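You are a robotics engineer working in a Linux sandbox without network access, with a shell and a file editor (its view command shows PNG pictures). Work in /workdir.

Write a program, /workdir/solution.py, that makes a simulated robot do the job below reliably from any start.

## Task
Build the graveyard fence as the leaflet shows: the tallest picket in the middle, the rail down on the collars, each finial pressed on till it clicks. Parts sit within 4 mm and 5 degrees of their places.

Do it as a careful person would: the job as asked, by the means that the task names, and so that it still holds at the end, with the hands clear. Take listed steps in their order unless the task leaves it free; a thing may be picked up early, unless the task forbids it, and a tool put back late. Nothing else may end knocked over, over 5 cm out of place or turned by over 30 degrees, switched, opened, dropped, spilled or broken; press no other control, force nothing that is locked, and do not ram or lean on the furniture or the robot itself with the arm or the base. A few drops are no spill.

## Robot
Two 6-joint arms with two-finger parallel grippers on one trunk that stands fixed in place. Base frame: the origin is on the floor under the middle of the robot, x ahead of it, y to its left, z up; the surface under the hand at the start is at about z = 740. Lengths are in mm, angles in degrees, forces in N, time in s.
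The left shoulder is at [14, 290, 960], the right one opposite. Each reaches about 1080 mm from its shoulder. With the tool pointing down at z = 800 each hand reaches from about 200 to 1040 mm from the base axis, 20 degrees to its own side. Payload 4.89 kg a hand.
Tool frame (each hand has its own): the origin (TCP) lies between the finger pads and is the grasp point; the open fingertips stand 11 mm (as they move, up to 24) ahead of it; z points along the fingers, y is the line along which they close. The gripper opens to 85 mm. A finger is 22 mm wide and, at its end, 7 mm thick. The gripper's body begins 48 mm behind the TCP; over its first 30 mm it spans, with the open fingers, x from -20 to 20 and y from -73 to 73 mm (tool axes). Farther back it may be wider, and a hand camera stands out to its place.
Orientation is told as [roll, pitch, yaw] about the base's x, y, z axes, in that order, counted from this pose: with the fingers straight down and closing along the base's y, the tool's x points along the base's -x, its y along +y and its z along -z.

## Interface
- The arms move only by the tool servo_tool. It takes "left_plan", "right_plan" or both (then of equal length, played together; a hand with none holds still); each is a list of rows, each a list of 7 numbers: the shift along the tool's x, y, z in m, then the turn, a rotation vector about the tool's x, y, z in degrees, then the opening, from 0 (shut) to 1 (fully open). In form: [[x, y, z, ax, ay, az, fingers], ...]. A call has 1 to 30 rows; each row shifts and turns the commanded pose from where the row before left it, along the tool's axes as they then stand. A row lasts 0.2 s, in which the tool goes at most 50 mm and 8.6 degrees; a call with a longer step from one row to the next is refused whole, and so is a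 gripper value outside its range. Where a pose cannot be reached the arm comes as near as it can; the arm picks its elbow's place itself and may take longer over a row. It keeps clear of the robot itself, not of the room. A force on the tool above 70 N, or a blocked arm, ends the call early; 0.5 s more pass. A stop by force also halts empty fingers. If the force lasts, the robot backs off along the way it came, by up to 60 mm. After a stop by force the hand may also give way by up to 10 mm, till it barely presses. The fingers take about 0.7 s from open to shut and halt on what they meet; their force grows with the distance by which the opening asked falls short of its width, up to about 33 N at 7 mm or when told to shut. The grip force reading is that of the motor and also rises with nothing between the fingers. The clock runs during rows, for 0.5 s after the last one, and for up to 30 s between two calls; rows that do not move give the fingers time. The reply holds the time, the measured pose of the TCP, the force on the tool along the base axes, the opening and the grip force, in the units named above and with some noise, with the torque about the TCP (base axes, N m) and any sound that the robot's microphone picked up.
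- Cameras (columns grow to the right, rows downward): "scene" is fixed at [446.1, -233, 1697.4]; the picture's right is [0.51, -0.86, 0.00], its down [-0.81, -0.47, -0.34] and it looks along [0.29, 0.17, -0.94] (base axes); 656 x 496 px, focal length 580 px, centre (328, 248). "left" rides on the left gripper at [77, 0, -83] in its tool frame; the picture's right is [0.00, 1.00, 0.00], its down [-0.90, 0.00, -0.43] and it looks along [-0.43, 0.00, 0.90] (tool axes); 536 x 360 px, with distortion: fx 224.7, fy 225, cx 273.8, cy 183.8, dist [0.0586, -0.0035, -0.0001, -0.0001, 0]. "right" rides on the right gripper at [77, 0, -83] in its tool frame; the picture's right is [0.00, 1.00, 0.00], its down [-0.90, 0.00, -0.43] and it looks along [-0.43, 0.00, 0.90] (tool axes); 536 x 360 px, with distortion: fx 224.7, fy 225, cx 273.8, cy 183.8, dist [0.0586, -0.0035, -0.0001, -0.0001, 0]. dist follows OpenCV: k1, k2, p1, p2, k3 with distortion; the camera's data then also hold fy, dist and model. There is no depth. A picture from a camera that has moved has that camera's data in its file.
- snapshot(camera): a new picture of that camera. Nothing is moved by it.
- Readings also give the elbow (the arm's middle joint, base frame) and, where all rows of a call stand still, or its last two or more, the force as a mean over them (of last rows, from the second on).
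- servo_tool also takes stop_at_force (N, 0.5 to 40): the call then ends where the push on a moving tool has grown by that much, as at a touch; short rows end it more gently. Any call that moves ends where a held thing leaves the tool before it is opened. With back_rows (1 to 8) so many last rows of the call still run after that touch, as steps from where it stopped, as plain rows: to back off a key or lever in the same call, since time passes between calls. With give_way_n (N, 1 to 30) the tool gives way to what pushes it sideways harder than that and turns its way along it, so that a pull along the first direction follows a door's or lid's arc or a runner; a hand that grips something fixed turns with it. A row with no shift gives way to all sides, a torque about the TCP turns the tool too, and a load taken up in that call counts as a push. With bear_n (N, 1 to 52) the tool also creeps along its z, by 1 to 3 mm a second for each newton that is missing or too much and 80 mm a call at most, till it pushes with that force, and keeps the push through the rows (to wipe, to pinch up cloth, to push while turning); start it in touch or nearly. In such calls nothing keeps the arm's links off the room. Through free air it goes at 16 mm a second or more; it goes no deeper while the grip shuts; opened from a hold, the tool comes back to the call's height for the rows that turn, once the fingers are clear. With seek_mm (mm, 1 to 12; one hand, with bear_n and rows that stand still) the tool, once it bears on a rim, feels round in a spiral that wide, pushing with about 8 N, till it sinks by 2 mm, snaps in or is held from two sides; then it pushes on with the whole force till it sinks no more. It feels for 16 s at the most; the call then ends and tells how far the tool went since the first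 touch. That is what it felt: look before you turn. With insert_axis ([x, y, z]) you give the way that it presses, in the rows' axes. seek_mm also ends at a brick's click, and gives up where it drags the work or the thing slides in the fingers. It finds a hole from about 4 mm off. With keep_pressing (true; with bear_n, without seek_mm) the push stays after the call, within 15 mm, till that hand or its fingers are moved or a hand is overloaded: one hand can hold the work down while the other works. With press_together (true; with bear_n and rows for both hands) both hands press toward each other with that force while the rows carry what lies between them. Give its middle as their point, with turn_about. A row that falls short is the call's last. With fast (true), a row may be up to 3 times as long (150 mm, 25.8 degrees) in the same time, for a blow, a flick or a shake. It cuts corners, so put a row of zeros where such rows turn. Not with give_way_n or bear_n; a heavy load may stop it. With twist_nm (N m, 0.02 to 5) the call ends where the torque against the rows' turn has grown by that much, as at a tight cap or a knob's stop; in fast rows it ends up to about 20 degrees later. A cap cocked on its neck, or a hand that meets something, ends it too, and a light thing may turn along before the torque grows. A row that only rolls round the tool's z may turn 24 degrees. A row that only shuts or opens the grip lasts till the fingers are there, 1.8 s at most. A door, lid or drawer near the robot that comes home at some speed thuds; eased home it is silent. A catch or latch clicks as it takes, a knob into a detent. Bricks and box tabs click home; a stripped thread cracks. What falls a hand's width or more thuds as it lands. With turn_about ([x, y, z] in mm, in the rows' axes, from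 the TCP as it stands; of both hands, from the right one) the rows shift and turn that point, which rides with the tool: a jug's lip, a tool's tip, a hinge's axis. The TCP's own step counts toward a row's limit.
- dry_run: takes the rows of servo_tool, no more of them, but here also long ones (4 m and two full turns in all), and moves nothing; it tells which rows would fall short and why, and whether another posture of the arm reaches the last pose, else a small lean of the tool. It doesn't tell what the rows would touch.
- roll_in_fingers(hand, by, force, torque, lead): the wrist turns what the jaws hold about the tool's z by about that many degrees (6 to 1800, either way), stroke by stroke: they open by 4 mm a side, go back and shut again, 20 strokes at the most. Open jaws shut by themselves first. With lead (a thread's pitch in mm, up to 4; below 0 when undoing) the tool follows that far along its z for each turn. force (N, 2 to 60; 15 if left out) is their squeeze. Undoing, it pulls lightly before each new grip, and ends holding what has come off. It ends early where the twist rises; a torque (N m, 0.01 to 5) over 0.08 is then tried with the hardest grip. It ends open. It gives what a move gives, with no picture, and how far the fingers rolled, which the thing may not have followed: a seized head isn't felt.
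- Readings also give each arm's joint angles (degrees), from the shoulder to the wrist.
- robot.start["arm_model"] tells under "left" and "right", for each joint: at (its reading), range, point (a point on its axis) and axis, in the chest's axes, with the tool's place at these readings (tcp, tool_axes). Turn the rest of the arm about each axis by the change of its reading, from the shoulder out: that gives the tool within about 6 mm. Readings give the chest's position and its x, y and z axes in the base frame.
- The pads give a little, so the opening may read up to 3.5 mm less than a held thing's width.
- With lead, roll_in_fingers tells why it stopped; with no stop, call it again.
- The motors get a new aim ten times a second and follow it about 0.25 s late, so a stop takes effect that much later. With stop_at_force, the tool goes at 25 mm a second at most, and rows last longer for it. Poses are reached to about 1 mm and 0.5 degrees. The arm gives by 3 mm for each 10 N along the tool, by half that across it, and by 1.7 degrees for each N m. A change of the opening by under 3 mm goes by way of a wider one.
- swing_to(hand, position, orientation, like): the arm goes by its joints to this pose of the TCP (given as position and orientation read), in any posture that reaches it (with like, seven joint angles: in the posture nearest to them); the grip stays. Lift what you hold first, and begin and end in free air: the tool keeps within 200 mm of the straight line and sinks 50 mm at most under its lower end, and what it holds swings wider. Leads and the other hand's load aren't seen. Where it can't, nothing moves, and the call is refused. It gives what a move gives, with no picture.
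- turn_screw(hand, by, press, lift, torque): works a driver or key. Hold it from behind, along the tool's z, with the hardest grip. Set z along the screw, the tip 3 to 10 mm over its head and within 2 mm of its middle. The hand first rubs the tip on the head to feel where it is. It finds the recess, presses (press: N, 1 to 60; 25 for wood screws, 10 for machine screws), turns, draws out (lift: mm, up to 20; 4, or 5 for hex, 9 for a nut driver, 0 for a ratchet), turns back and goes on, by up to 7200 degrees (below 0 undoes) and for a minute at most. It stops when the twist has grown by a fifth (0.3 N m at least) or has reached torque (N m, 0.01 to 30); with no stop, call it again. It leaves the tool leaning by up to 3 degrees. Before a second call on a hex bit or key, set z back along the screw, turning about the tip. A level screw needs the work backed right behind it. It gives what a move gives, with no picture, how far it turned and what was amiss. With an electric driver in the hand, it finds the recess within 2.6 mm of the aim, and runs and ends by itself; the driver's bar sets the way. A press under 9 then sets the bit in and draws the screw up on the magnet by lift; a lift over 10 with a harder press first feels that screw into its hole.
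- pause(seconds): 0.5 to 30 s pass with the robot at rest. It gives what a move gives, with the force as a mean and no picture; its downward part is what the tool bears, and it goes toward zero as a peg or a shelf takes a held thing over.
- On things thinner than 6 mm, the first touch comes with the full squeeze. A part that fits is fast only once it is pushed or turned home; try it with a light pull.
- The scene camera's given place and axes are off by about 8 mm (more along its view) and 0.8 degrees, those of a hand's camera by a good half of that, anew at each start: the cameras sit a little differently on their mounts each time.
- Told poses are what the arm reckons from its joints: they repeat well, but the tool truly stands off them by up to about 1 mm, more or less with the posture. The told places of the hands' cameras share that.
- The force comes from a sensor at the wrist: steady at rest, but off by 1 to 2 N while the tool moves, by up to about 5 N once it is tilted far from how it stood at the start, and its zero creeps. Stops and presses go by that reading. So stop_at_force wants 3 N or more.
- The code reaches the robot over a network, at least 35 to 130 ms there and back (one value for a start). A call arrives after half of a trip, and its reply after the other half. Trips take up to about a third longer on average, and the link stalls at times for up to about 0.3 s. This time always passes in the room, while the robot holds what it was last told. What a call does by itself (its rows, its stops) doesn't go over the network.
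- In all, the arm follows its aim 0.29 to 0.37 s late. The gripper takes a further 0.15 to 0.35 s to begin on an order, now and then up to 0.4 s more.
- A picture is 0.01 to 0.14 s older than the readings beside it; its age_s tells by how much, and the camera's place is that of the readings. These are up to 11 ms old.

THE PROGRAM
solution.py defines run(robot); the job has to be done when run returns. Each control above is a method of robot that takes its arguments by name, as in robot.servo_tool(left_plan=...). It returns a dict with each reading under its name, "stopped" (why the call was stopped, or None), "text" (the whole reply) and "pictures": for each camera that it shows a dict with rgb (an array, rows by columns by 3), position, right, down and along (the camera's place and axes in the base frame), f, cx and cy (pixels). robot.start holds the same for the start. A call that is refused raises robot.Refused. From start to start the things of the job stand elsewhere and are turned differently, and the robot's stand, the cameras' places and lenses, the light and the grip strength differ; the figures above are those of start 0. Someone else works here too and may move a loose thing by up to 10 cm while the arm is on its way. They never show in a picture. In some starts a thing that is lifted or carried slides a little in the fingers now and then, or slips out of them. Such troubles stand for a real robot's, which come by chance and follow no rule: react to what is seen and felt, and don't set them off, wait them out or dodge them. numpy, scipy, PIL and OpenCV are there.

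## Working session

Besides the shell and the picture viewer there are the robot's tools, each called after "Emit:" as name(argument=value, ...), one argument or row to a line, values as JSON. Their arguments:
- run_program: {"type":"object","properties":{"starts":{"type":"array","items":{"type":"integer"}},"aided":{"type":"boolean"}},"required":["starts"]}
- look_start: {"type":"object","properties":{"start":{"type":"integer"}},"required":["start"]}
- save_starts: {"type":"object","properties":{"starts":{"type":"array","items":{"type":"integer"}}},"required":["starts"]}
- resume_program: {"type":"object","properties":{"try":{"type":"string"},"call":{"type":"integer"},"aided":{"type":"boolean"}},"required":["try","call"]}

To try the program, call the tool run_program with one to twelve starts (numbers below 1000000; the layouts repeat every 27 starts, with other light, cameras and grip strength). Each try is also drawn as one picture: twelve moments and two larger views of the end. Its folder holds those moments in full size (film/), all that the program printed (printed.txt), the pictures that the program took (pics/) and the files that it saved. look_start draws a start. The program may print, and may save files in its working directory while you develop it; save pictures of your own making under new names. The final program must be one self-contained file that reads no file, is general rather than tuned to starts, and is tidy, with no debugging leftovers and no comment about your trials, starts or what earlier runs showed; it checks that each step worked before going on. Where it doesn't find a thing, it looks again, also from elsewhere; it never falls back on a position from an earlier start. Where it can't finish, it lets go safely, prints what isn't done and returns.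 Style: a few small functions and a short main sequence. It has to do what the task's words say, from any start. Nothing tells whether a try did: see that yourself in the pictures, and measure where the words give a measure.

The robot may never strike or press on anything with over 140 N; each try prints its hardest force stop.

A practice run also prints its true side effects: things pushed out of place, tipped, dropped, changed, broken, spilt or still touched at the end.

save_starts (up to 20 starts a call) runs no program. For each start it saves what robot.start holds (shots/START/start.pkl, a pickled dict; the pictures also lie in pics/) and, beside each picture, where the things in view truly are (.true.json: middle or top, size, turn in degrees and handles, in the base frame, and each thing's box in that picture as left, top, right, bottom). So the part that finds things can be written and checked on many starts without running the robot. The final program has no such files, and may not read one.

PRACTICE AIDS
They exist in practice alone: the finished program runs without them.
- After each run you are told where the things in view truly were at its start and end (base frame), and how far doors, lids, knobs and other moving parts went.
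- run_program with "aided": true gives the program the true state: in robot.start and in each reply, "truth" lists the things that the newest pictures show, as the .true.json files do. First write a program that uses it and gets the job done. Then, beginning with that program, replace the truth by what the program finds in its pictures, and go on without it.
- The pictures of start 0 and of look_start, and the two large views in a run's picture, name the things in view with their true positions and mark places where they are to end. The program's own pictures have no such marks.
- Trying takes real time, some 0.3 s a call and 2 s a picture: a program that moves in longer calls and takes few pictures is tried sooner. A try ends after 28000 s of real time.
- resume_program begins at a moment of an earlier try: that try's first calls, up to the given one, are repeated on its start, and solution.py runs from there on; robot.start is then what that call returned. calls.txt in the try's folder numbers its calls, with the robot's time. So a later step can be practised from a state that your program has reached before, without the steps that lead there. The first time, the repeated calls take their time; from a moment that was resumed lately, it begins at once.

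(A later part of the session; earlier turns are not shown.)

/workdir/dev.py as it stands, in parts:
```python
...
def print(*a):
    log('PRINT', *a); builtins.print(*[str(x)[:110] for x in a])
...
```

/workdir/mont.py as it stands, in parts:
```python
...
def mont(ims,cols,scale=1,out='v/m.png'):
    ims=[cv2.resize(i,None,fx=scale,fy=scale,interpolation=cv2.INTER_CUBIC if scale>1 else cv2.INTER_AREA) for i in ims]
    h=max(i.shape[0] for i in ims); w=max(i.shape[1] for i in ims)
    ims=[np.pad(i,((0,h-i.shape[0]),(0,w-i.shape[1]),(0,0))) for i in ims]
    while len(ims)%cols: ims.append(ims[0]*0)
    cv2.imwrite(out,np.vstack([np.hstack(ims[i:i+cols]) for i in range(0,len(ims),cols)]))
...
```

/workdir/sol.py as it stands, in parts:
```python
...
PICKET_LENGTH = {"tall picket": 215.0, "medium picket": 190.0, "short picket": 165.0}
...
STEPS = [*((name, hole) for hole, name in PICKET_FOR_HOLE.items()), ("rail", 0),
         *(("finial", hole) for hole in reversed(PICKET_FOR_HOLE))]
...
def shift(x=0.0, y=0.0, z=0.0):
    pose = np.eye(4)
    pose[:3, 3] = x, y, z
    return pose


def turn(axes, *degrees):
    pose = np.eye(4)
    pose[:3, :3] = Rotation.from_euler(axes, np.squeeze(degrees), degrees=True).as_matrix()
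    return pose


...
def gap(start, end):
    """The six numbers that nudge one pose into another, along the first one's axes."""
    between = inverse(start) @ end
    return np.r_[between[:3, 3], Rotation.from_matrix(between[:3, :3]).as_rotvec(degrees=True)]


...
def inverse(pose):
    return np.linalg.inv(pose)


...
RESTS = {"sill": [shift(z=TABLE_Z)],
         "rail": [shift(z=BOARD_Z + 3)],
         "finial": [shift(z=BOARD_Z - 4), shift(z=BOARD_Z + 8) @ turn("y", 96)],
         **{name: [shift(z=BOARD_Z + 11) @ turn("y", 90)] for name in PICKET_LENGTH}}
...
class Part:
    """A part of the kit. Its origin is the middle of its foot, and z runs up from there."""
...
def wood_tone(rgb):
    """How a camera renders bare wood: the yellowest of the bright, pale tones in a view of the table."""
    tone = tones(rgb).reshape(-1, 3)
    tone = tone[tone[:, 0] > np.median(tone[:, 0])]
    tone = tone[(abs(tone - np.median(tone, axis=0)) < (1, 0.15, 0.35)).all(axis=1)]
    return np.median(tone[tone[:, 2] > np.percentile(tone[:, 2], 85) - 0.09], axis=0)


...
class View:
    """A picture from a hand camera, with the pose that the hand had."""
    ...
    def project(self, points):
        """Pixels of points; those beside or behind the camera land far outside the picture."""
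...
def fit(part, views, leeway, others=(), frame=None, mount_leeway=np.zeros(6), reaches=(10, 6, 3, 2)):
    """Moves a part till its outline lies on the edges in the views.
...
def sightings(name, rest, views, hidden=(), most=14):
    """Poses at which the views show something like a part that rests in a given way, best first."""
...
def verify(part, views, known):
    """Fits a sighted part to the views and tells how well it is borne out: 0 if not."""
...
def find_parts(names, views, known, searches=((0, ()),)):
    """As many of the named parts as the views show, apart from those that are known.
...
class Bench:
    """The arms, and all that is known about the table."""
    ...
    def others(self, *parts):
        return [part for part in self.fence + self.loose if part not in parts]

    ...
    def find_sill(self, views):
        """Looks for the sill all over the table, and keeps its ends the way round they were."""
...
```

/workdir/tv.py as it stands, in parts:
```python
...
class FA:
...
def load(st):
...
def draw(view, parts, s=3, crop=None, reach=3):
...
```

View /workdir/runs/025_start1016/film.png

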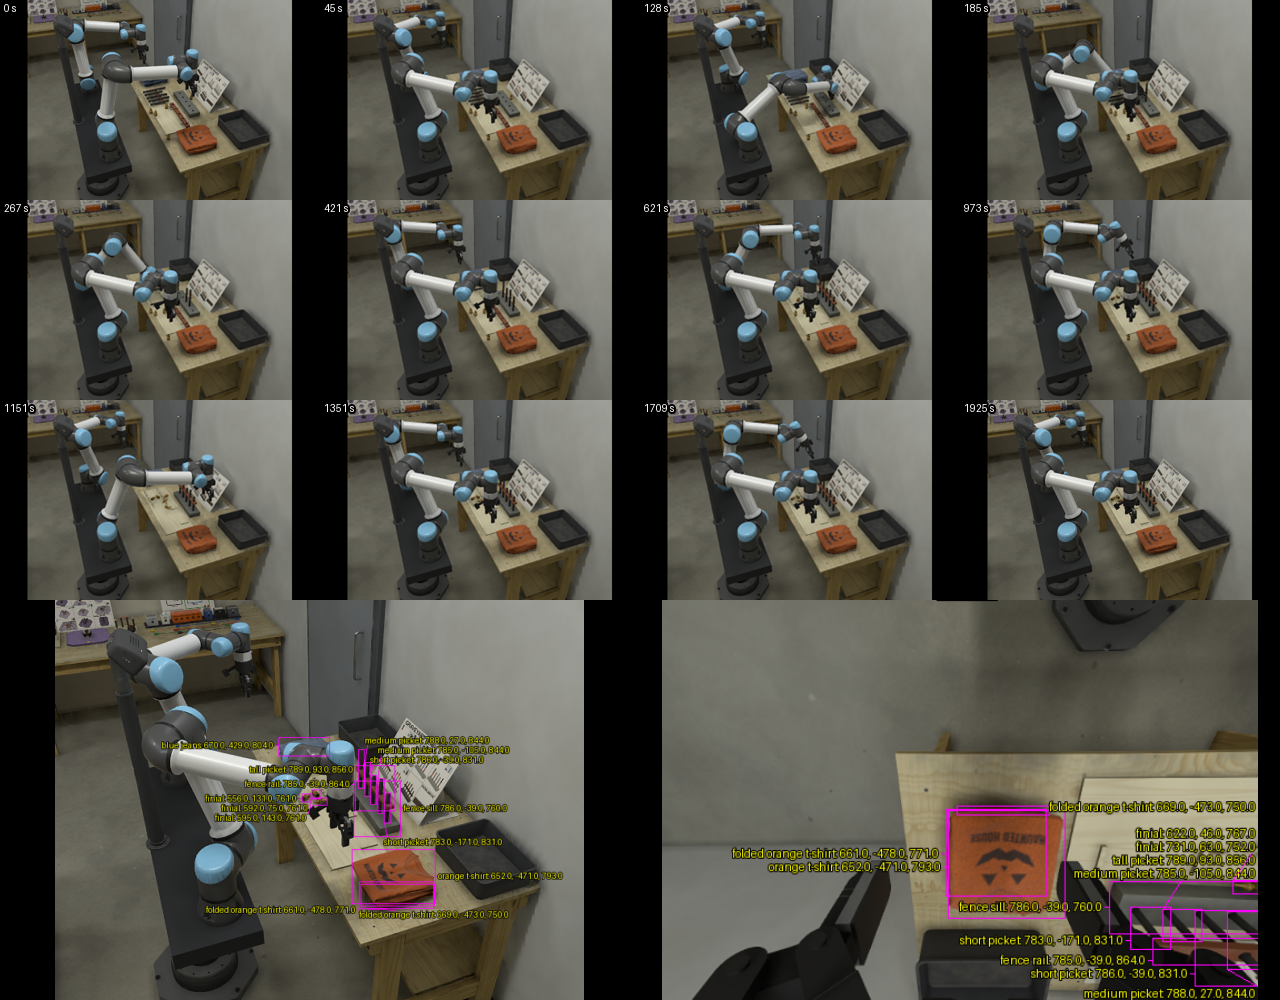

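View /workdir/runs/025_start1015/film.png

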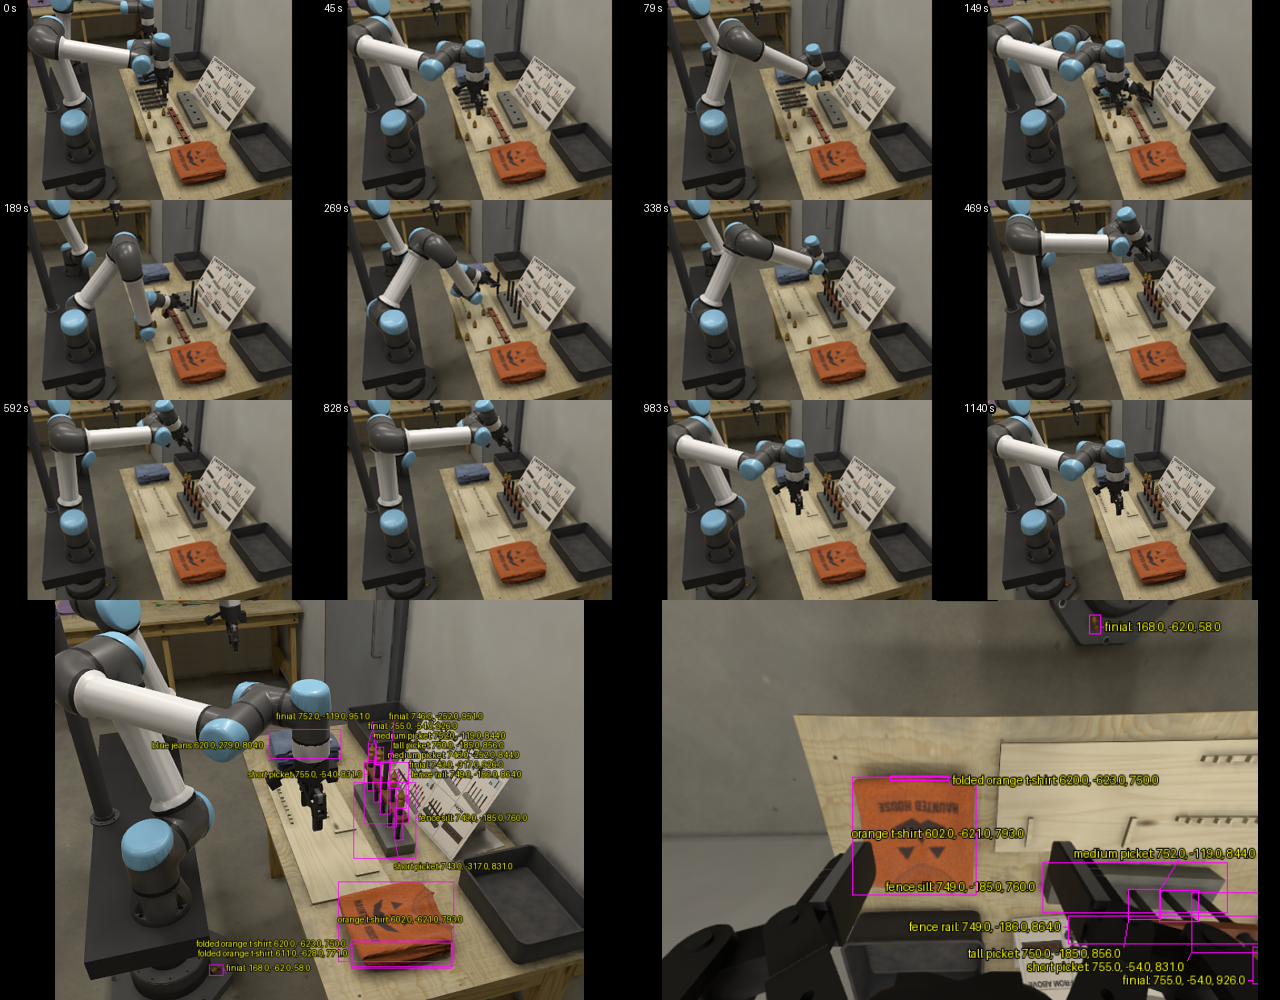

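```bash
cd /workdir; cat build.sh; ls; ls src; ls runs/025_start1016/pics | head -8; ls runs/025_start1016/pics | wc -l
```

```text
#!/bin/sh
cd /workdir && cat src/*.py > sol.py && python3 -c "import sol" && case "$1" in final) cp sol.py solution.py;; resume) cat sol.py dev.py resume.py > solution.py;; move) cat sol.py dev.py move.py > solution.py;; drop) cat sol.py dev.py drop.py > solution.py;; *) cat sol.py dev.py > solution.py;; esac
base.py
build.sh
col.py
collect.py
dev.py
drop.py
final_v1.py
geo.py
kin.py
lay.py
lg.sh
mkres.py
mont.py
move.py
pics
resume.py
runs
shots
sol.py
sol_old.py
solution.py
src
src_011
src_022
start0
t1.py
t10.py
t11.py
t12.py
t13.py
t14.py
t15.py
t16.py
t17.py
t18.py
t19.py
t2.py
t20.py
t21.py
t22.py
t23.py
t24.py
t25.py
t26.py
t27.py
t28.py
t29.py
t3.py
t30.py
t31.py
t32.py
t33.py
t4.py
t5.py
t6.py
t7.py
t8.py
t9.py
tv.py
v
a_head.py
b_arm.py
c_parts.py
d_see.py
e_find.py
f_plan.py
g_bench.py
h_act.py
000_left.json
000_left.png
000_right.json
000_right.png
000_scene.json
000_scene.png
004_left.json
004_left.png
442
```

```bash
cd /workdir && cat dev.py lg.sh mont.py; cat tv.py | head -60; cat runs/025_start1016/pics/004_left.json; ls runs/025_start1016/pics/*.png | head -40 | xargs -n1 basename | tr '\n' ' '; nproc
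```

```text
# ================= dev logging
import pickle, time, traceback, builtins
np.set_printoptions(precision=1, suppress=True, linewidth=200)
T0 = time.time(); LOG = open('log.txt', 'w'); REC = []; LAST = {}
def log(*a):
    builtins.print(*a, file=LOG, flush=True)
def print(*a):
    log('PRINT', *a); builtins.print(*[str(x)[:110] for x in a])
def _things(r):
    t = r.get('truth') or []
    return t if isinstance(t, list) else t['things']
def _err(p):
    ts = [t for t in LAST.get('truth', []) if p.name in t['name']]
    if not ts: return ''
    c = carry(p.pose, (0, 0, {'sill': 20, 'rail': 7, 'finial': 28}.get(p.name) or PICKET_LENGTH[p.name] / 2))
    t = min(ts, key=lambda t: np.linalg.norm(c - t['centre']))
    return 'err %s tilt %.1f/%s' % (c - t['centre'], np.degrees(np.arccos(np.clip(p.pose[2, 2], -1, 1))), t['tilt'])
_send = Arm.send
def send(self, rows, **o):
    s = _send(self, rows, **o); r = self.reply; LAST['n'] = LAST.get('n', 0) + 1
    if o or s or r.get('heard') or len(rows) > 1:
        log('   send', LAST['n'], self.side[0], len(rows), o or '', 't%.0f' % r['clock'], np.array(self.reading('position')), 'F', np.array(self.reading('force')), 'w', self.reading('grip_width'), r.get('heard') or '', (s or '')[:90] if s and 'as was asked' not in s else 'TOUCH' if s else '')
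    return s
Arm.send = send
def look(self):
    r = self.robot.snapshot(camera=self.side); LAST['n'] += 1; LAST['truth'] = _things(r)
    v = View(self, r['pictures'][self.side]); v.n = len(REC)
    REC.append(dict(side=self.side, pic=dict(r['pictures'][self.side]), T=self.pose, w=self.reading('grip_width'), truth=LAST['truth'], mount=self.mount, wood=self.wood,
                    load=self.load and (self.load.name, self.hold), parts=[(p.name, p.pose) for p in LAST['bench'].others()]))
    log('  look', v.n, 'call', LAST['n']); return v
Arm.look = look
_follow = Arm.follow
def follow(self, *poses, **k):
    r = _follow(self, *poses, **k)
    if not r: log('      miss', ' '.join('%.2f' % x for x in gap(poses[-1], self.pose)))
    return r
Arm.follow = follow
_fit = fit
def fit(part, views, *a, **k):
    b = part.pose; c = _fit(part, views, *a, **k)
    if not LAST.get('quiet'): log('  fit', part.name, [v.n for v in views], int(c[0]), int(c[1]), 'moved', gap(b, part.pose), _err(part))
    return c
_fp = find_parts
def find_parts(names, views, known, *a):
    LAST['quiet'] = 1; f = _fp(names, views, known, *a); LAST['quiet'] = 0
    log('found', len(f), 'of', len(names), *['%s%s%s' % (p.name[0], p.middle.round().astype(int), '' if p.kind != 'finial' or p.upright else 'lying') for p in f]); return f
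def _wrap(name, say):
    f = globals()[name]
    def g(*a, **k):
        log(name.upper(), say(*a), 'real %.0f cpu %.0f' % (time.time() - T0, time.process_time())); return f(*a, **k)
    globals()[name] = g
_wrap('take', lambda b, p: '%s %s cost %.1f at %s lean %.0f grasp %s' % (p.part.name, p.arm.side, p.cost, p.part.middle, np.degrees(np.arccos(-p.grasp.pose[2, 2])), (p.grasp.pose[:3, 3], p.grasp.width)))
_wrap('install', lambda b, s, a, g: str(s))
_wrap('set_down', lambda b, a, p: str(p[:3, 3]))
_wrap('set_aside', lambda b, p, *a: p.name)
_init = Bench.__init__
def init(self, robot): _init(self, robot); LAST['bench'] = self
Bench.__init__ = init
_run = run
ATTEMPTS = 4
def run(robot):
    t0 = time.time()
    try: _run(robot)
    except Exception: log(traceback.format_exc()); print('CRASH', traceback.format_exc().splitlines()[-1])
    for a in LAST['bench'].arms: log('mount', gap(a.told_mount, a.mount))
    log('real', time.time() - t0, 'cpu', time.process_time())
    pickle.dump(REC, open('rec.pkl', 'wb'))
#!/bin/sh
# short digest of a run's log
for r in "$@"; do echo "== $r"; grep -E "^(TAKE|SET_|DROP|PRINT|found|real|Trace)|thud|left the" runs/$r/log.txt | sed -E 's/ grasp .*//; s/^found ([0-9]+ of [0-9]+).*/found \1/; s/ real .* cpu .*//; s/TAKE //; s/ at \[.*\]//; s/ picket//' | cut -c1-140 | tr '\n' '|'; echo; echo "descents $(grep -c "force': 12" runs/$r/log.txt) installs $(grep -c ^INSTALL runs/$r/log.txt)"; done
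import sys,cv2,pickle,numpy as np
def load(f):
    if f.endswith('.pkl'): return pickle.load(open(f,'rb'))['pic']['rgb'][:,:,::-1].copy()
    return cv2.imread(f)
def mont(ims,cols,scale=1,out='v/m.png'):
    ims=[cv2.resize(i,None,fx=scale,fy=scale,interpolation=cv2.INTER_CUBIC if scale>1 else cv2.INTER_AREA) for i in ims]
    h=max(i.shape[0] for i in ims); w=max(i.shape[1] for i in ims)
    ims=[np.pad(i,((0,h-i.shape[0]),(0,w-i.shape[1]),(0,0))) for i in ims]
    while len(ims)%cols: ims.append(ims[0]*0)
    cv2.imwrite(out,np.vstack([np.hstack(ims[i:i+cols]) for i in range(0,len(ims),cols)]))
if __name__=='__main__':
    mont([load(f) for f in sys.argv[3:]],int(sys.argv[1]),float(sys.argv[2]))
"""offline test helpers"""
import pickle, numpy as np, cv2, time, sol
from sol import *
from mont import mont
np.set_printoptions(precision=2, suppress=True, linewidth=160)
class FA:
    def __init__(s, side, mount): s.side, s.mount, s.told_mount, s.load = side, mount, mount, None
    def reading(s, n): return s.w
def load(st):
    V = pickle.load(open(f'runs/007_start{st}/views.pkl', 'rb'))
    arms = {v['side']: FA(v['side'], v['mount']) for v in V}
    out = []; truth = {}
    for v in V:
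        a = arms[v['side']]; a.wood = getattr(a,'wood',wood_tone(v['pic']['rgb'])); a.pose, a.w = v['T'], v['w']
        w = View(a, v['pic']); w.name = v['name']; out.append(w)
        for t in v['truth']: truth[(t['name'], tuple(t['centre']))] = t
    return arms, out, list(truth.values())
def tpose(t):
    n = t['name']; c = shift(*t['centre'])
    if 'sill' in n: return 'sill', c @ turn('z', t['yaw']) @ shift(z=-20)
    if 'rail' in n: return 'rail', c @ turn('z', t['yaw']) @ shift(z=-7)
    if 'picket' in n: return n, c @ turn('z', t['yaw'] + 90) @ turn('y', t['tilt']) @ shift(z=-PICKET_LENGTH[n] / 2)
    if 'finial' in n: return n, c @ turn('y', t['tilt']) @ shift(z=-28)
    return None, None
def draw(view, parts, s=3, crop=None, reach=3):
    im = cv2.resize((255*(view.rgb[:, :, ::-1]/255)**0.75).astype('u1'), None, fx=s, fy=s, interpolation=cv2.INTER_CUBIC)
    for p in parts:
        for pts, px, n, col in view.outline(p, [q for q in parts if q is not p]):
            e = view.edges(px, n, col, reach)
            for a, b, d in zip(px, n, e):
                P = lambda q: (int(((q[0] + .5) * s - .5) * 4), int(((q[1] + .5) * s - .5) * 4))
                cv2.circle(im, P(a), 4, (0, 255, 0) if abs(d) < 1.2 else (0, 0, 255), -1, shift=2)
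                if abs(d) > 0.6: cv2.line(im, P(a), P(a + b * d), (255, 255, 0), 1, shift=2)
    if crop: im = im[crop[1] * s:crop[3] * s, crop[0] * s:crop[2] * s]
    return im
def classes(view):
    C = dict(wood=(150, 220, 240), grey=(128, 128, 128), dark=(0, 0, 0), white=(255, 255, 255), red=(0, 0, 255), brass=(0, 200, 0), other=(255, 0, 255))
    im = sum(view.shares[k][..., None] * np.array(c) for k, c in C.items()).astype('u1')
    im[(view.margin > 0) & (view.margin < 1.5)] = (255, 128, 0)
    return im
STARTS = [1, 2, 3, 5, 7, 13, 15, 17, 18, 21]
{"position": [444.1, 230.3, 1151.8], "right": [-0.0007, 1.0, -0.0001], "down": [0.9022, 0.0007, 0.4313], "along": [0.4313, 0.0003, -0.9022], "f": 224.7, "cx": 273.8, "cy": 183.8, "fy": 225.0, "dist": [0.0586, -0.0035, -0.0001, -0.0001, 0], "model": "radial", "age_s": 0.018}000_left.png 000_right.png 000_scene.png 004_left.png 006_left.png 009_left.png 014_right.png 016_right.png 019_right.png 021_right.png 026_left.png 028_left.png 031_left.png 033_left.png 038_right.png 040_right.png 043_right.png 045_right.png 048_right.png 052_right.png 056_right.png 069_left.png 072_left.png 078_left.png 080_left.png 086_left.png 092_left.png 098_left.png 105_left.png 111_right.png 114_right.png 120_right.png 122_right.png 127_right.png 131_left.png 134_left.png 139_left.png 141_left.png 146_left.png 150_right.png 2
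```

```bash
cd /workdir && sed -n 1,140p runs/025_start1016/calls.txt | awk '{printf "%s:%s:%s ", $1,$2,substr($4,1,4)}'; echo; echo; sed -n 195,240p runs/025_start1015/calls.txt | awk '{printf "%s:%s:%s ", $1,$2,substr($4,1,4)}'; cat t22.py mkres.py resume.py
```

```text
1:3.6:serv 2:5.7:serv 3:5.8:snap 4:9.3:serv 5:9.4:snap 6:13.1:serv 7:13.2:snap 8:18.2:serv 9:23.4:serv 10:23.5:snap 11:27.1:serv 12:27.2:snap 13:30.6:serv 14:30.7:snap 15:34.4:serv 16:34.5:snap 17:44.8:serv 18:50.6:serv 19:50.7:snap 20:54.7:serv 21:54.8:snap 22:58.9:serv 23:59.0:snap 24:63.0:serv 25:63.1:snap 26:69.6:serv 27:74.9:serv 28:75.0:snap 29:79.1:serv 30:79.2:snap 31:83.2:serv 32:83.3:snap 33:87.4:serv 34:87.5:snap 35:91.9:serv 36:92.0:snap 37:120.2:serv 38:123.4:serv 39:123.5:snap 40:125.2:serv 41:127.5:serv 42:127.6:snap 43:129.2:serv 44:131.2:serv 45:135.5:serv 46:137.9:serv 47:139.3:serv 48:141.2:serv 49:147.3:serv 50:152.1:serv 51:156.8:serv 52:156.8:snap 53:158.6:serv 54:161.1:serv 55:161.2:snap 56:162.5:serv 57:163.9:serv 58:165.8:serv 59:171.3:serv 60:171.4:snap 61:173.6:serv 62:173.7:snap 63:175.4:serv 64:176.9:serv 65:178.0:serv 66:179.2:serv 67:179.3:snap 68:181.2:serv 69:182.6:serv 70:183.7:serv 71:184.9:serv 72:185.0:snap 73:187.3:serv 74:188.4:serv 75:189.8:serv 76:191.0:serv 77:192.2:serv 78:192.2:snap 79:194.8:serv 80:197.4:serv 81:198.6:serv 82:200.3:serv 83:202.1:serv 84:202.2:snap 85:206.8:serv 86:212.2:serv 87:218.0:serv 88:218.1:snap 89:219.8:serv 90:222.2:serv 91:222.3:snap 92:223.6:serv 93:225.2:serv 94:227.1:serv 95:232.8:serv 96:232.9:snap 97:235.1:serv 98:235.1:snap 99:236.8:serv 100:239.3:serv 101:241.2:serv 102:243.1:serv 103:243.2:snap 104:248.4:serv 105:253.2:serv 106:253.3:snap 107:255.0:serv 108:257.6:serv 109:257.7:snap 110:259.3:serv 111:261.2:serv 112:266.6:serv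 113:266.6:snap 114:268.7:serv 115:268.8:snap 116:270.7:serv 117:273.2:serv 118:275.0:serv 119:277.0:serv 120:277.1:snap 121:283.4:serv 122:288.9:serv 123:289.0:snap 124:290.8:serv 125:293.4:serv 126:293.4:snap 127:295.0:serv 128:296.9:serv 129:302.5:serv 130:302.6:snap 131:304.5:serv 132:304.6:snap 133:306.3:serv 134:307.4:serv 135:309.9:serv 136:311.7:serv 137:313.5:serv 138:313.6:snap 139:322.4:serv 140:323.7:serv 

195:398.5:serv 196:398.6:snap 197:400.3:serv 198:402.5:serv 199:402.6:snap 200:404.2:serv 201:406.0:serv 202:406.9:serv 203:408.3:serv 204:410.2:serv 205:415.1:serv 206:418.6:serv 207:420.3:serv 208:420.4:snap 209:423.8:serv 210:423.8:snap 211:427.4:serv 212:427.6:snap 213:432.3:serv 214:437.4:serv 215:438.9:serv 216:439.0:snap 217:442.6:serv 218:442.7:snap 219:446.0:serv 220:446.1:snap 221:449.7:serv 222:449.8:snap 223:460.5:serv 224:460.6:snap 225:468.9:serv 226:474.4:serv 227:474.5:snap 228:476.2:serv 229:478.7:serv 230:478.8:snap 231:480.1:serv 232:481.5:serv 233:483.4:serv 234:488.9:serv 235:489.0:snap 236:491.1:serv 237:491.2:snap 238:493.1:serv 239:495.0:serv 240:496.6:serv """kinematic recovery from a recorded drop state: t22.py RUN:IDX ..."""
from t21 import *
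import t13
for a in sys.argv[1:]:
    run,i=a.split(':'); f=f'v/state_{run}_{i}.pkl'
    if not os.path.exists(f):
        R=rec(run); i=surveys(R)[int(i)]; b,S=state(run,R,i)
        pickle.dump(dict(sill=b.sill,built=b.built,loose=b.loose,rack=b.rack,vacated=b.vacated,clutter=b.clutter,free_spots=b.free_spots),open(f,'wb'))
    D=pickle.load(open(f,'rb'))
    def disturb(b,out):
        vars(b).update(D); b.vacated=[p for p in b.vacated if all(apart(p.pose,q.pose)[0]>20 for q in b.loose)]
    dry(0,disturb,say=lambda *x:print(a,*x[1:],flush=True))
"""mkres.py RUN:IDX:CALL ... -> v/resume.pkl"""
from t21 import *
out=[]
for a in sys.argv[1:]:
    run,i,call=a.split(':'); D=pickle.load(open(f'v/state_{run}_{i}.pkl','rb')); R=rec(run); T=lambda p:(p.name,p.pose)
    clock=[float(l.split()[1]) for l in open(f'runs/{run}/calls.txt') if l.split()[0]==call][0]
    out.append(dict(clock=clock,start=int(run.split('start')[1]),mount={s:[r for r in R if r['side']==s][-1]['mount'] for s in('left','right')},sill=T(D['sill']),built={k:T(v) for k,v in D['built'].items()},rack=[T(p) for p in D['rack']],vacated=[T(p) for p in D['vacated'] if all(apart(p.pose,q.pose)[0]>20 for q in D['loose'])],clutter=D['clutter'])); print(a,clock)
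pickle.dump(out,open('v/resume.pkl','wb'))


# ================= practice only: go on from a recorded state
ATTEMPTS = 5
_init3 = Bench.__init__
def init(self, robot):
    now = robot.pause(seconds=0.5)
    D = min(pickle.load(open('/workdir/v/resume.pkl', 'rb')), key=lambda d: abs(d['clock'] - now['clock']))
    class Proxy:
        start = pickle.load(open('/workdir/shots/%d/start.pkl' % D['start'], 'rb'))
        def __getattr__(s, n): return getattr(robot, n)
    _init3(self, Proxy())
    for arm in self.arms:
        arm.reply = now; arm.aim = arm.pose; arm.mount = D['mount'][arm.side]; arm.calibrated = True; arm.opening = round(arm.reading('grip_width'))
    self.sill = Part(*D['sill']); self.built = {k: Part(*v) for k, v in D['built'].items()}
    self.rack = [Part(*p) for p in D['rack']]; self.vacated = [Part(*p) for p in D['vacated']]; self.clutter = D['clutter']; self.surveys = 1; LAST['n'] = 0
Bench.__init__ = init
```

```bash
cd /workdir && P=runs/025_start1016/pics; python3 mont.py 3 0.8 $P/004_left.png $P/009_left.png $P/069_left.png $P/072_left.png $P/078_left.png $P/080_left.png $P/086_left.png $P/098_left.png $P/105_left.png
```

```text
(no output)
```

View /workdir/v/m.png

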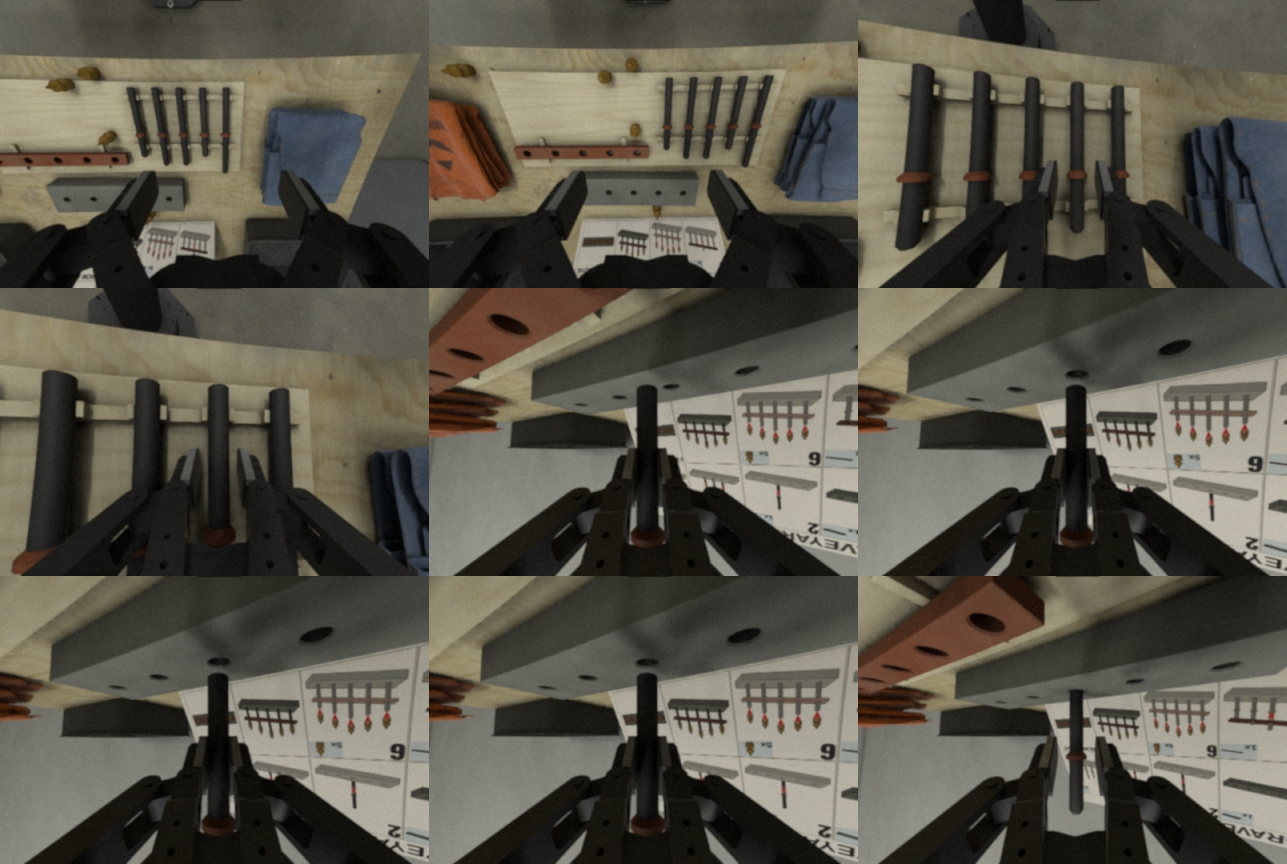

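```bash
cd /workdir && cat > rp.py <<'EOF'
"""offline replay of a run's pictures"""
from tv import *
import json, glob, os, sys
NOM = np.eye(4); NOM[:3,3]=77,0,-83; NOM[:3,:3]=np.transpose([(0,1,0),(-0.9022,0,-0.4313),(-0.4313,0,0.9022)])
def pic(f):
    p=json.load(open(f[:-3]+'json')); p['rgb']=cv2.imread(f)[:,:,::-1].copy(); return p
def cam(p):
    c=shift(*p['position']); R=np.transpose([p['right'],p['down'],p['along']]); c[:3,:3]=Rotation.from_matrix(R).as_matrix(); return c
def files(run): return [f for f in sorted(glob.glob(f'runs/{run}/pics/*.png')) if 'scene' not in f and '/000_' not in f]
def arms_of(run):
    A={}
    for s in('left','right'):
        a=FA(s,NOM.copy()); a.wood=wood_tone(pic(f'runs/{run}/pics/000_{s}.png')['rgb']); a.w=85; a.base=np.array([60,420 if s=='left' else -420,960]); A[s]=a
    return A
def view(A,f,w=85):
    a=A['left' if 'left' in f else 'right']; p=pic(f); a.pose=cam(p)@inverse(NOM); a.w=w; v=View(a,p); v.f=os.path.basename(f); return v
def survey(run):
    A=arms_of(run); F=files(run); V=[view(A,f) for f in F[:15]]
    b=Bench.__new__(Bench); b.arms=[A['left'],A['right']]; b.sill=None; b.built={}; b.loose=[]; b.rack=[]; b.vacated=[]; b.surveys=1
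    b.find_sill(V[:7])
    for vs in V[7:11],V[11:15]:
        c=fit(b.sill,vs,(10,10,.7,.1,.1,3),mount_leeway=(5,5,8,.7,.7,.7),reaches=(24,16,10,6,3,2,2)); b.cal=getattr(b,'cal',[])+[c]
    return A,F,V,b
EOF
cat > t34.py <<'EOF'
from rp import *
A,F,V,b=survey(sys.argv[1]); print(b.cal,[gap(NOM,a.mount) for a in b.arms], b.sill.pose[:3,3])
views=V[:7]
for name in PICKET_LENGTH:
    for pose in sightings(name,RESTS[name][0],views,b.others()):
        p=Part(name,pose); s=verify(p,views,b.others()); c=fit(p,views,(3,3,3,8,8,8),b.others(),reaches=(2,))
        if s>0: print(name,s,c,pose[:3,3],p.pose[:3,3],p.pose[:3,2])
print([(p.name,p.pose[:3,3].round()) for p in find_parts([n for n,_ in STEPS[:5]],views,b.others(),[(0,b.others())])])
EOF
python3 t34.py 025_start1016
```

```text
[(np.int64(1010), np.int64(28)), (np.int64(1053), np.int64(33))] [array([ 1.  ,  2.66, -7.65, -0.73, -0.12,  0.34]), array([-4.23, -6.02, -9.27,  0.09,  0.34, -0.22])] [785.16 -39.1  740.49]
tall picket 459 (np.int64(880), np.int64(91)) [501.6 246.  760. ] [498.03 245.43 764.45] [ 1.  0. -0.]
tall picket 434 (np.int64(703), np.int64(272)) [501.6 147.  760. ] [498.76 145.41 763.34] [1. 0. 0.]
tall picket 359 (np.int64(739), np.int64(239)) [713.29 250.75 760.  ] [711.9  245.64 763.56] [-1.  0. -0.]
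tall picket 490 (np.int64(740), np.int64(254)) [501.6  96.  760. ] [498.92  95.65 763.65] [ 1.  0. -0.]
tall picket 359 (np.int64(674), np.int64(308)) [713.29 142.25 760.  ] [712.64 145.69 763.6 ] [-1. -0.  0.]
tall picket 435 (np.int64(718), np.int64(279)) [713.29  91.25 760.  ] [712.73  95.92 763.55] [-1. -0. -0.]
tall picket 115 (np.int64(542), np.int64(426)) [501.6 195.  760. ] [498.97 195.21 761.41] [1.   0.   0.02]
tall picket 343 (np.int64(703), np.int64(355)) [501.6  48.  760. ] [498.89  45.47 762.88] [1.   0.   0.01]
tall picket 148 (np.int64(573), np.int64(406)) [713.29 202.75 760.  ] [712.87 195.88 764.58] [-1. -0.  0.]
tall picket 275 (np.int64(686), np.int64(378)) [713.29  40.25 760.  ] [712.51  46.1  764.53] [-1.   -0.   -0.01]
medium picket 661 (np.int64(764), np.int64(84)) [502.1 147.  760. ] [498.2  145.34 764.25] [ 1.  0. -0.]
medium picket 754 (np.int64(786), np.int64(65)) [502.1  96.  760. ] [498.49  95.72 763.6 ] [ 1.  0. -0.]
medium picket 430 (np.int64(668), np.int64(178)) [502.1 246.  760. ] [499.63 245.97 760.33] [ 1.   -0.    0.02]
medium picket 585 (np.int64(754), np.int64(145)) [712.78 250.73 760.  ] [710.42 245.27 765.78] [-1.    0.   -0.03]
medium picket 324 (np.int64(608), np.int64(291)) [712.78 151.73 760.  ] [709.52 145.69 764.58] [-1.   -0.   -0.01]
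medium picket 368 (np.int64(669), np.int64(248)) [712.78  91.27 760.  ] [709.7   96.06 764.29] [-1.   -0.   -0.01]
medium picket 222 (np.int64(542), np.int64(304)) [502.1 195.  760. ] [498.94 195.2  761.38] [1.   0.   0.02]
medium picket 465 (np.int64(708), np.int64(247)) [502.1  48.  760. ] [498.84  45.52 763.03] [1.   0.   0.01]
medium picket 50 (np.int64(483), np.int64(418)) [712.78 202.73 760.  ] [709.61 195.59 768.24] [-1.   -0.   -0.04]
medium picket 248 (np.int64(626), np.int64(359)) [712.78  40.27 760.  ] [709.81  46.14 765.49] [-1.   -0.   -0.02]
short picket 459 (np.int64(599), np.int64(125)) [502.6 147.  760. ] [499.2  145.33 762.95] [1.   0.   0.01]
short picket 584 (np.int64(645), np.int64(80)) [502.6  96.  760. ] [499.06  95.68 763.42] [1. 0. 0.]
short picket 521 (np.int64(686), np.int64(141)) [712.27 250.7  760.  ] [710.62 245.23 765.86] [-1.    0.   -0.04]
short picket 392 (np.int64(559), np.int64(162)) [502.6 246.  760. ] [499.6  245.97 760.18] [ 1.   -0.    0.03]
short picket 496 (np.int64(651), np.int64(69)) [502.6 195.  760. ] [497.97 195.15 765.02] [ 1.  0. -0.]
short picket 728 (np.int64(755), np.int64(47)) [502.6  48.  760. ] [498.36  45.45 763.17] [1.   0.   0.01]
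short picket 251 (np.int64(552), np.int64(274)) [712.27 151.7  760.  ] [709.46 145.77 764.88] [-1.   -0.   -0.02]
short picket 374 (np.int64(599), np.int64(246)) [712.27  91.3  760.  ] [709.86  96.   764.59] [-1.   -0.   -0.02]
short picket 35 (np.int64(433), np.int64(389)) [712.27 202.7  760.  ] [709.81 195.45 769.26] [-1.    0.   -0.06]
short picket 173 (np.int64(547), np.int64(365)) [712.27  40.3  760.  ] [709.84  46.15 765.93] [-1.   -0.   -0.02]
[('medium picket', array([498.,  96., 764.])), ('short picket', array([498.,  45., 763.])), ('medium picket', array([498., 145., 764.])), ('short picket', array([711., 245., 766.])), ('tall picket', array([713., 196., 764.]))]
```

```bash
cd /workdir && ls runs/025_start1015/pics/*.png | xargs -n1 basename | sed -n 62,76p | tr '\n' ' '; python3 - <<'EOF'
from rp import *
F=files('025_start1015')
for i,f in enumerate(F):
    if 55<i<72:
        T=cam(pic(f))@inverse(NOM); print(i,os.path.basename(f),T[:3,3],T[:3,2])
F=files('025_start1014')
for i,f in enumerate(F):
    if 14<i<36:
        T=cam(pic(f))@inverse(NOM); print(i,os.path.basename(f),T[:3,3].round(),end=' | ')
EOF
```

```text
219_right.png 221_right.png 226_right.png 229_right.png 232_right.png 242_left.png 244_left.png 246_left.png 250_right.png 253_right.png 255_right.png 257_right.png 259_right.png 263_right.png 266_right.png 56 210_right.png [ 498.21 -399.48  856.32] [ 0.28 -0.31 -0.91]
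57 214_right.png [ 521.25 -426.78  782.73] [ 0.28 -0.31 -0.91]
58 219_right.png [ 695.02 -121.17  988.38] [ 0.41  0.11 -0.91]
59 221_right.png [ 746.32 -122.   1003.23] [ 0.4   0.12 -0.91]
60 226_right.png [ 715.92 -135.26 1024.54] [ 0.39  0.17 -0.91]
61 229_right.png [ 450.31 -256.16  858.16] [ 0.34 -0.24 -0.91]
62 232_right.png [ 479.26 -278.45  783.59] [ 0.34 -0.25 -0.91]
63 242_left.png [ 484.25  259.92 1068.23] [ 0. -0. -1.]
64 244_left.png [ 725.63  229.41 1068.71] [ 0.09  0.   -1.  ]
65 246_left.png [ 504.84   29.64 1069.43] [ 0.  0. -1.]
66 250_right.png [ 725.42  -30.73 1069.77] [ 0.08  0.01 -1.  ]
67 253_right.png [ 725.54 -320.87 1070.44] [ 0.09 -0.   -1.  ]
68 255_right.png [ 485.61 -390.2  1070.7 ] [ 0. -0. -1.]
69 257_right.png [ 465.86 -101.23 1070.38] [-0.  0. -1.]
70 259_right.png [ 673.24 -265.69 1173.45] [ 0.49  0.09 -0.87]
71 263_right.png [ 413.22 -324.79  847.77] [ 0.04 -0.42 -0.91]
15 048_right.png [ 872. -182.  999.] | 16 054_left.png [741. 161. 844.] | 17 057_left.png [701. 158. 777.] | 18 063_left.png [ 882. -159.  876.] | 19 065_left.png [ 929. -158.  874.] | 20 071_left.png [ 928. -158.  874.] | 21 077_left.png [ 928. -157.  874.] | 22 083_left.png [ 928. -158.  875.] | 23 088_left.png [ 929. -157.  877.] | 24 094_left.png [ 928. -158.  876.] | 25 101_left.png [ 867. -125.  873.] | 26 104_left.png [682.  56. 860.] | 27 107_left.png [682.  57. 782.] | 28 120_right.png [ 678. -230.  836.] | 29 123_right.png [ 679. -176.  775.] | 30 130_right.png [ 879. -231.  885.] | 31 132_right.png [ 930. -233.  877.] | 32 138_right.png [ 870. -241.  882.] | 33 143_left.png [779.  11. 860.] | 34 148_left.png [ 485.  258. 1071.] | 35 150_left.png [ 725.  229. 1070.] | 
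```

```bash
cd /workdir && P=runs/025_start1014/pics; python3 mont.py 3 0.8 $P/009_left.png $P/143_left.png $P/152_left.png $P/054_left.png $P/065_left.png $P/094_left.png; python3 t34.py 025_start1014 | tail -32 | sed 's/np.int64//g' | sort -k3 -n -r | head -14
```

```text
medium picket 968 ((1152), (174)) [625.57  -0.45 760.  ] [623.88   3.94 766.14] [ 1.    0.05 -0.  ]
tall picket 856 ((970), (104)) [619.02 152.51 760.  ] [617.1  154.02 766.39] [ 1.    0.05 -0.01]
tall picket 853 ((966), (124)) [830.29 166.75 760.  ] [829.13 164.83 764.87] [-1.   -0.05  0.01]
short picket 826 ((1063), (205)) [628.6 -42.  760. ] [626.24 -46.11 766.6 ] [ 1.    0.05 -0.  ]
tall picket 742 ((1107), (378)) [627.6   9.  760. ] [624.09   4.01 765.88] [1.   0.05 0.  ]
tall picket 724 ((1120), (383)) [836.29  13.75 760.  ] [836.35  14.15 766.44] [-1.   -0.05 -0.  ]
short picket 718 ((1009), (170)) [628.6   9.  760. ] [624.27   4.07 765.59] [1.   0.05 0.01]
medium picket 714 ((868), (156)) [829.78 166.73 760.  ] [828.27 164.76 765.07] [-1.   -0.05  0.  ]
short picket 675 ((788), (107)) [622.6 111.  760. ] [619.56 104.01 766.58] [ 1.    0.05 -0.  ]
short picket 662 ((803), (166)) [625.6  60.  760. ] [622.53  53.93 766.99] [ 1.    0.05 -0.01]
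short picket 649 ((766), (118)) [619.6 159.  760. ] [617.17 154.21 766.19] [ 1.    0.05 -0.01]
medium picket 607 ((1026), (392)) [628.57 -48.45 760.  ] [626.32 -45.9  766.46] [ 1.    0.05 -0.  ]
short picket 513 ((760), (146)) [829.27 166.7  760.  ] [828.08 164.69 765.46] [-1.   -0.05  0.  ]
tall picket 478 ((1019), (548)) [630.6 -42.  760. ] [626.35 -45.96 766.44] [ 1.    0.05 -0.  ]
```

View /workdir/v/m.png

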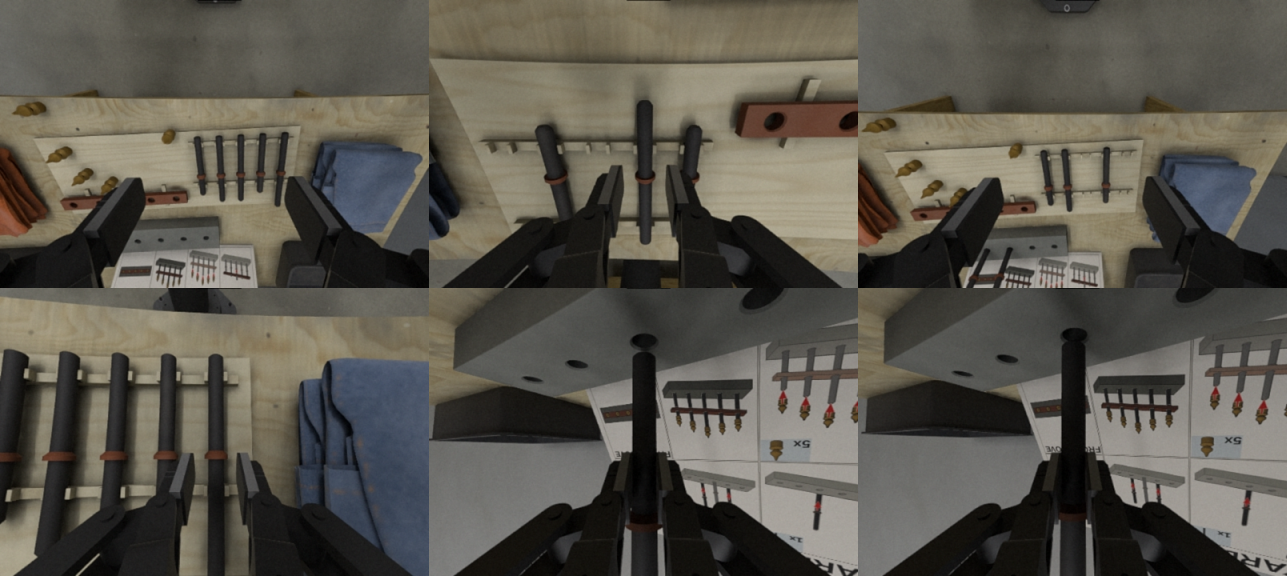

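```bash
cd /workdir && cat > t35.py <<'EOF'
from rp import *
A,F,V,b=survey('025_start1014'); views=V[:7]; ims=[]
for pose in shift(619,152.5,760)@turn('z',3)@turn('y',90), shift(830,166,760)@turn('z',183)@turn('y',90):
    p=Part('tall picket',pose); verify(p,views,b.others()); 
    print([fit(Part(p.name,p.pose),[v],(.01,)*6,b.others(),reaches=(2,)) for v in views], p.pose[:3,3])
    for v in views[:3]+[views[6]]:
        c=v.project(p.middle).astype(int); ims.append(draw(v,[p],4,(max(c[0]-28,0),max(c[1]-62,0),c[0]+28,c[1]+62)))
mont(ims,8,0.75)
EOF
python3 t35.py | sed 's/np.int64//g'
```

```text
[((238), (20)), ((211), (15)), ((144), (45)), ((215), (15)), (0, 0), (0, 0), ((148), (22))] [617.08 153.96 766.33]
[((244), (18)), ((198), (30)), ((142), (48)), ((211), (19)), (0, 0), (0, 0), ((154), (23))] [829.26 164.84 764.57]
```

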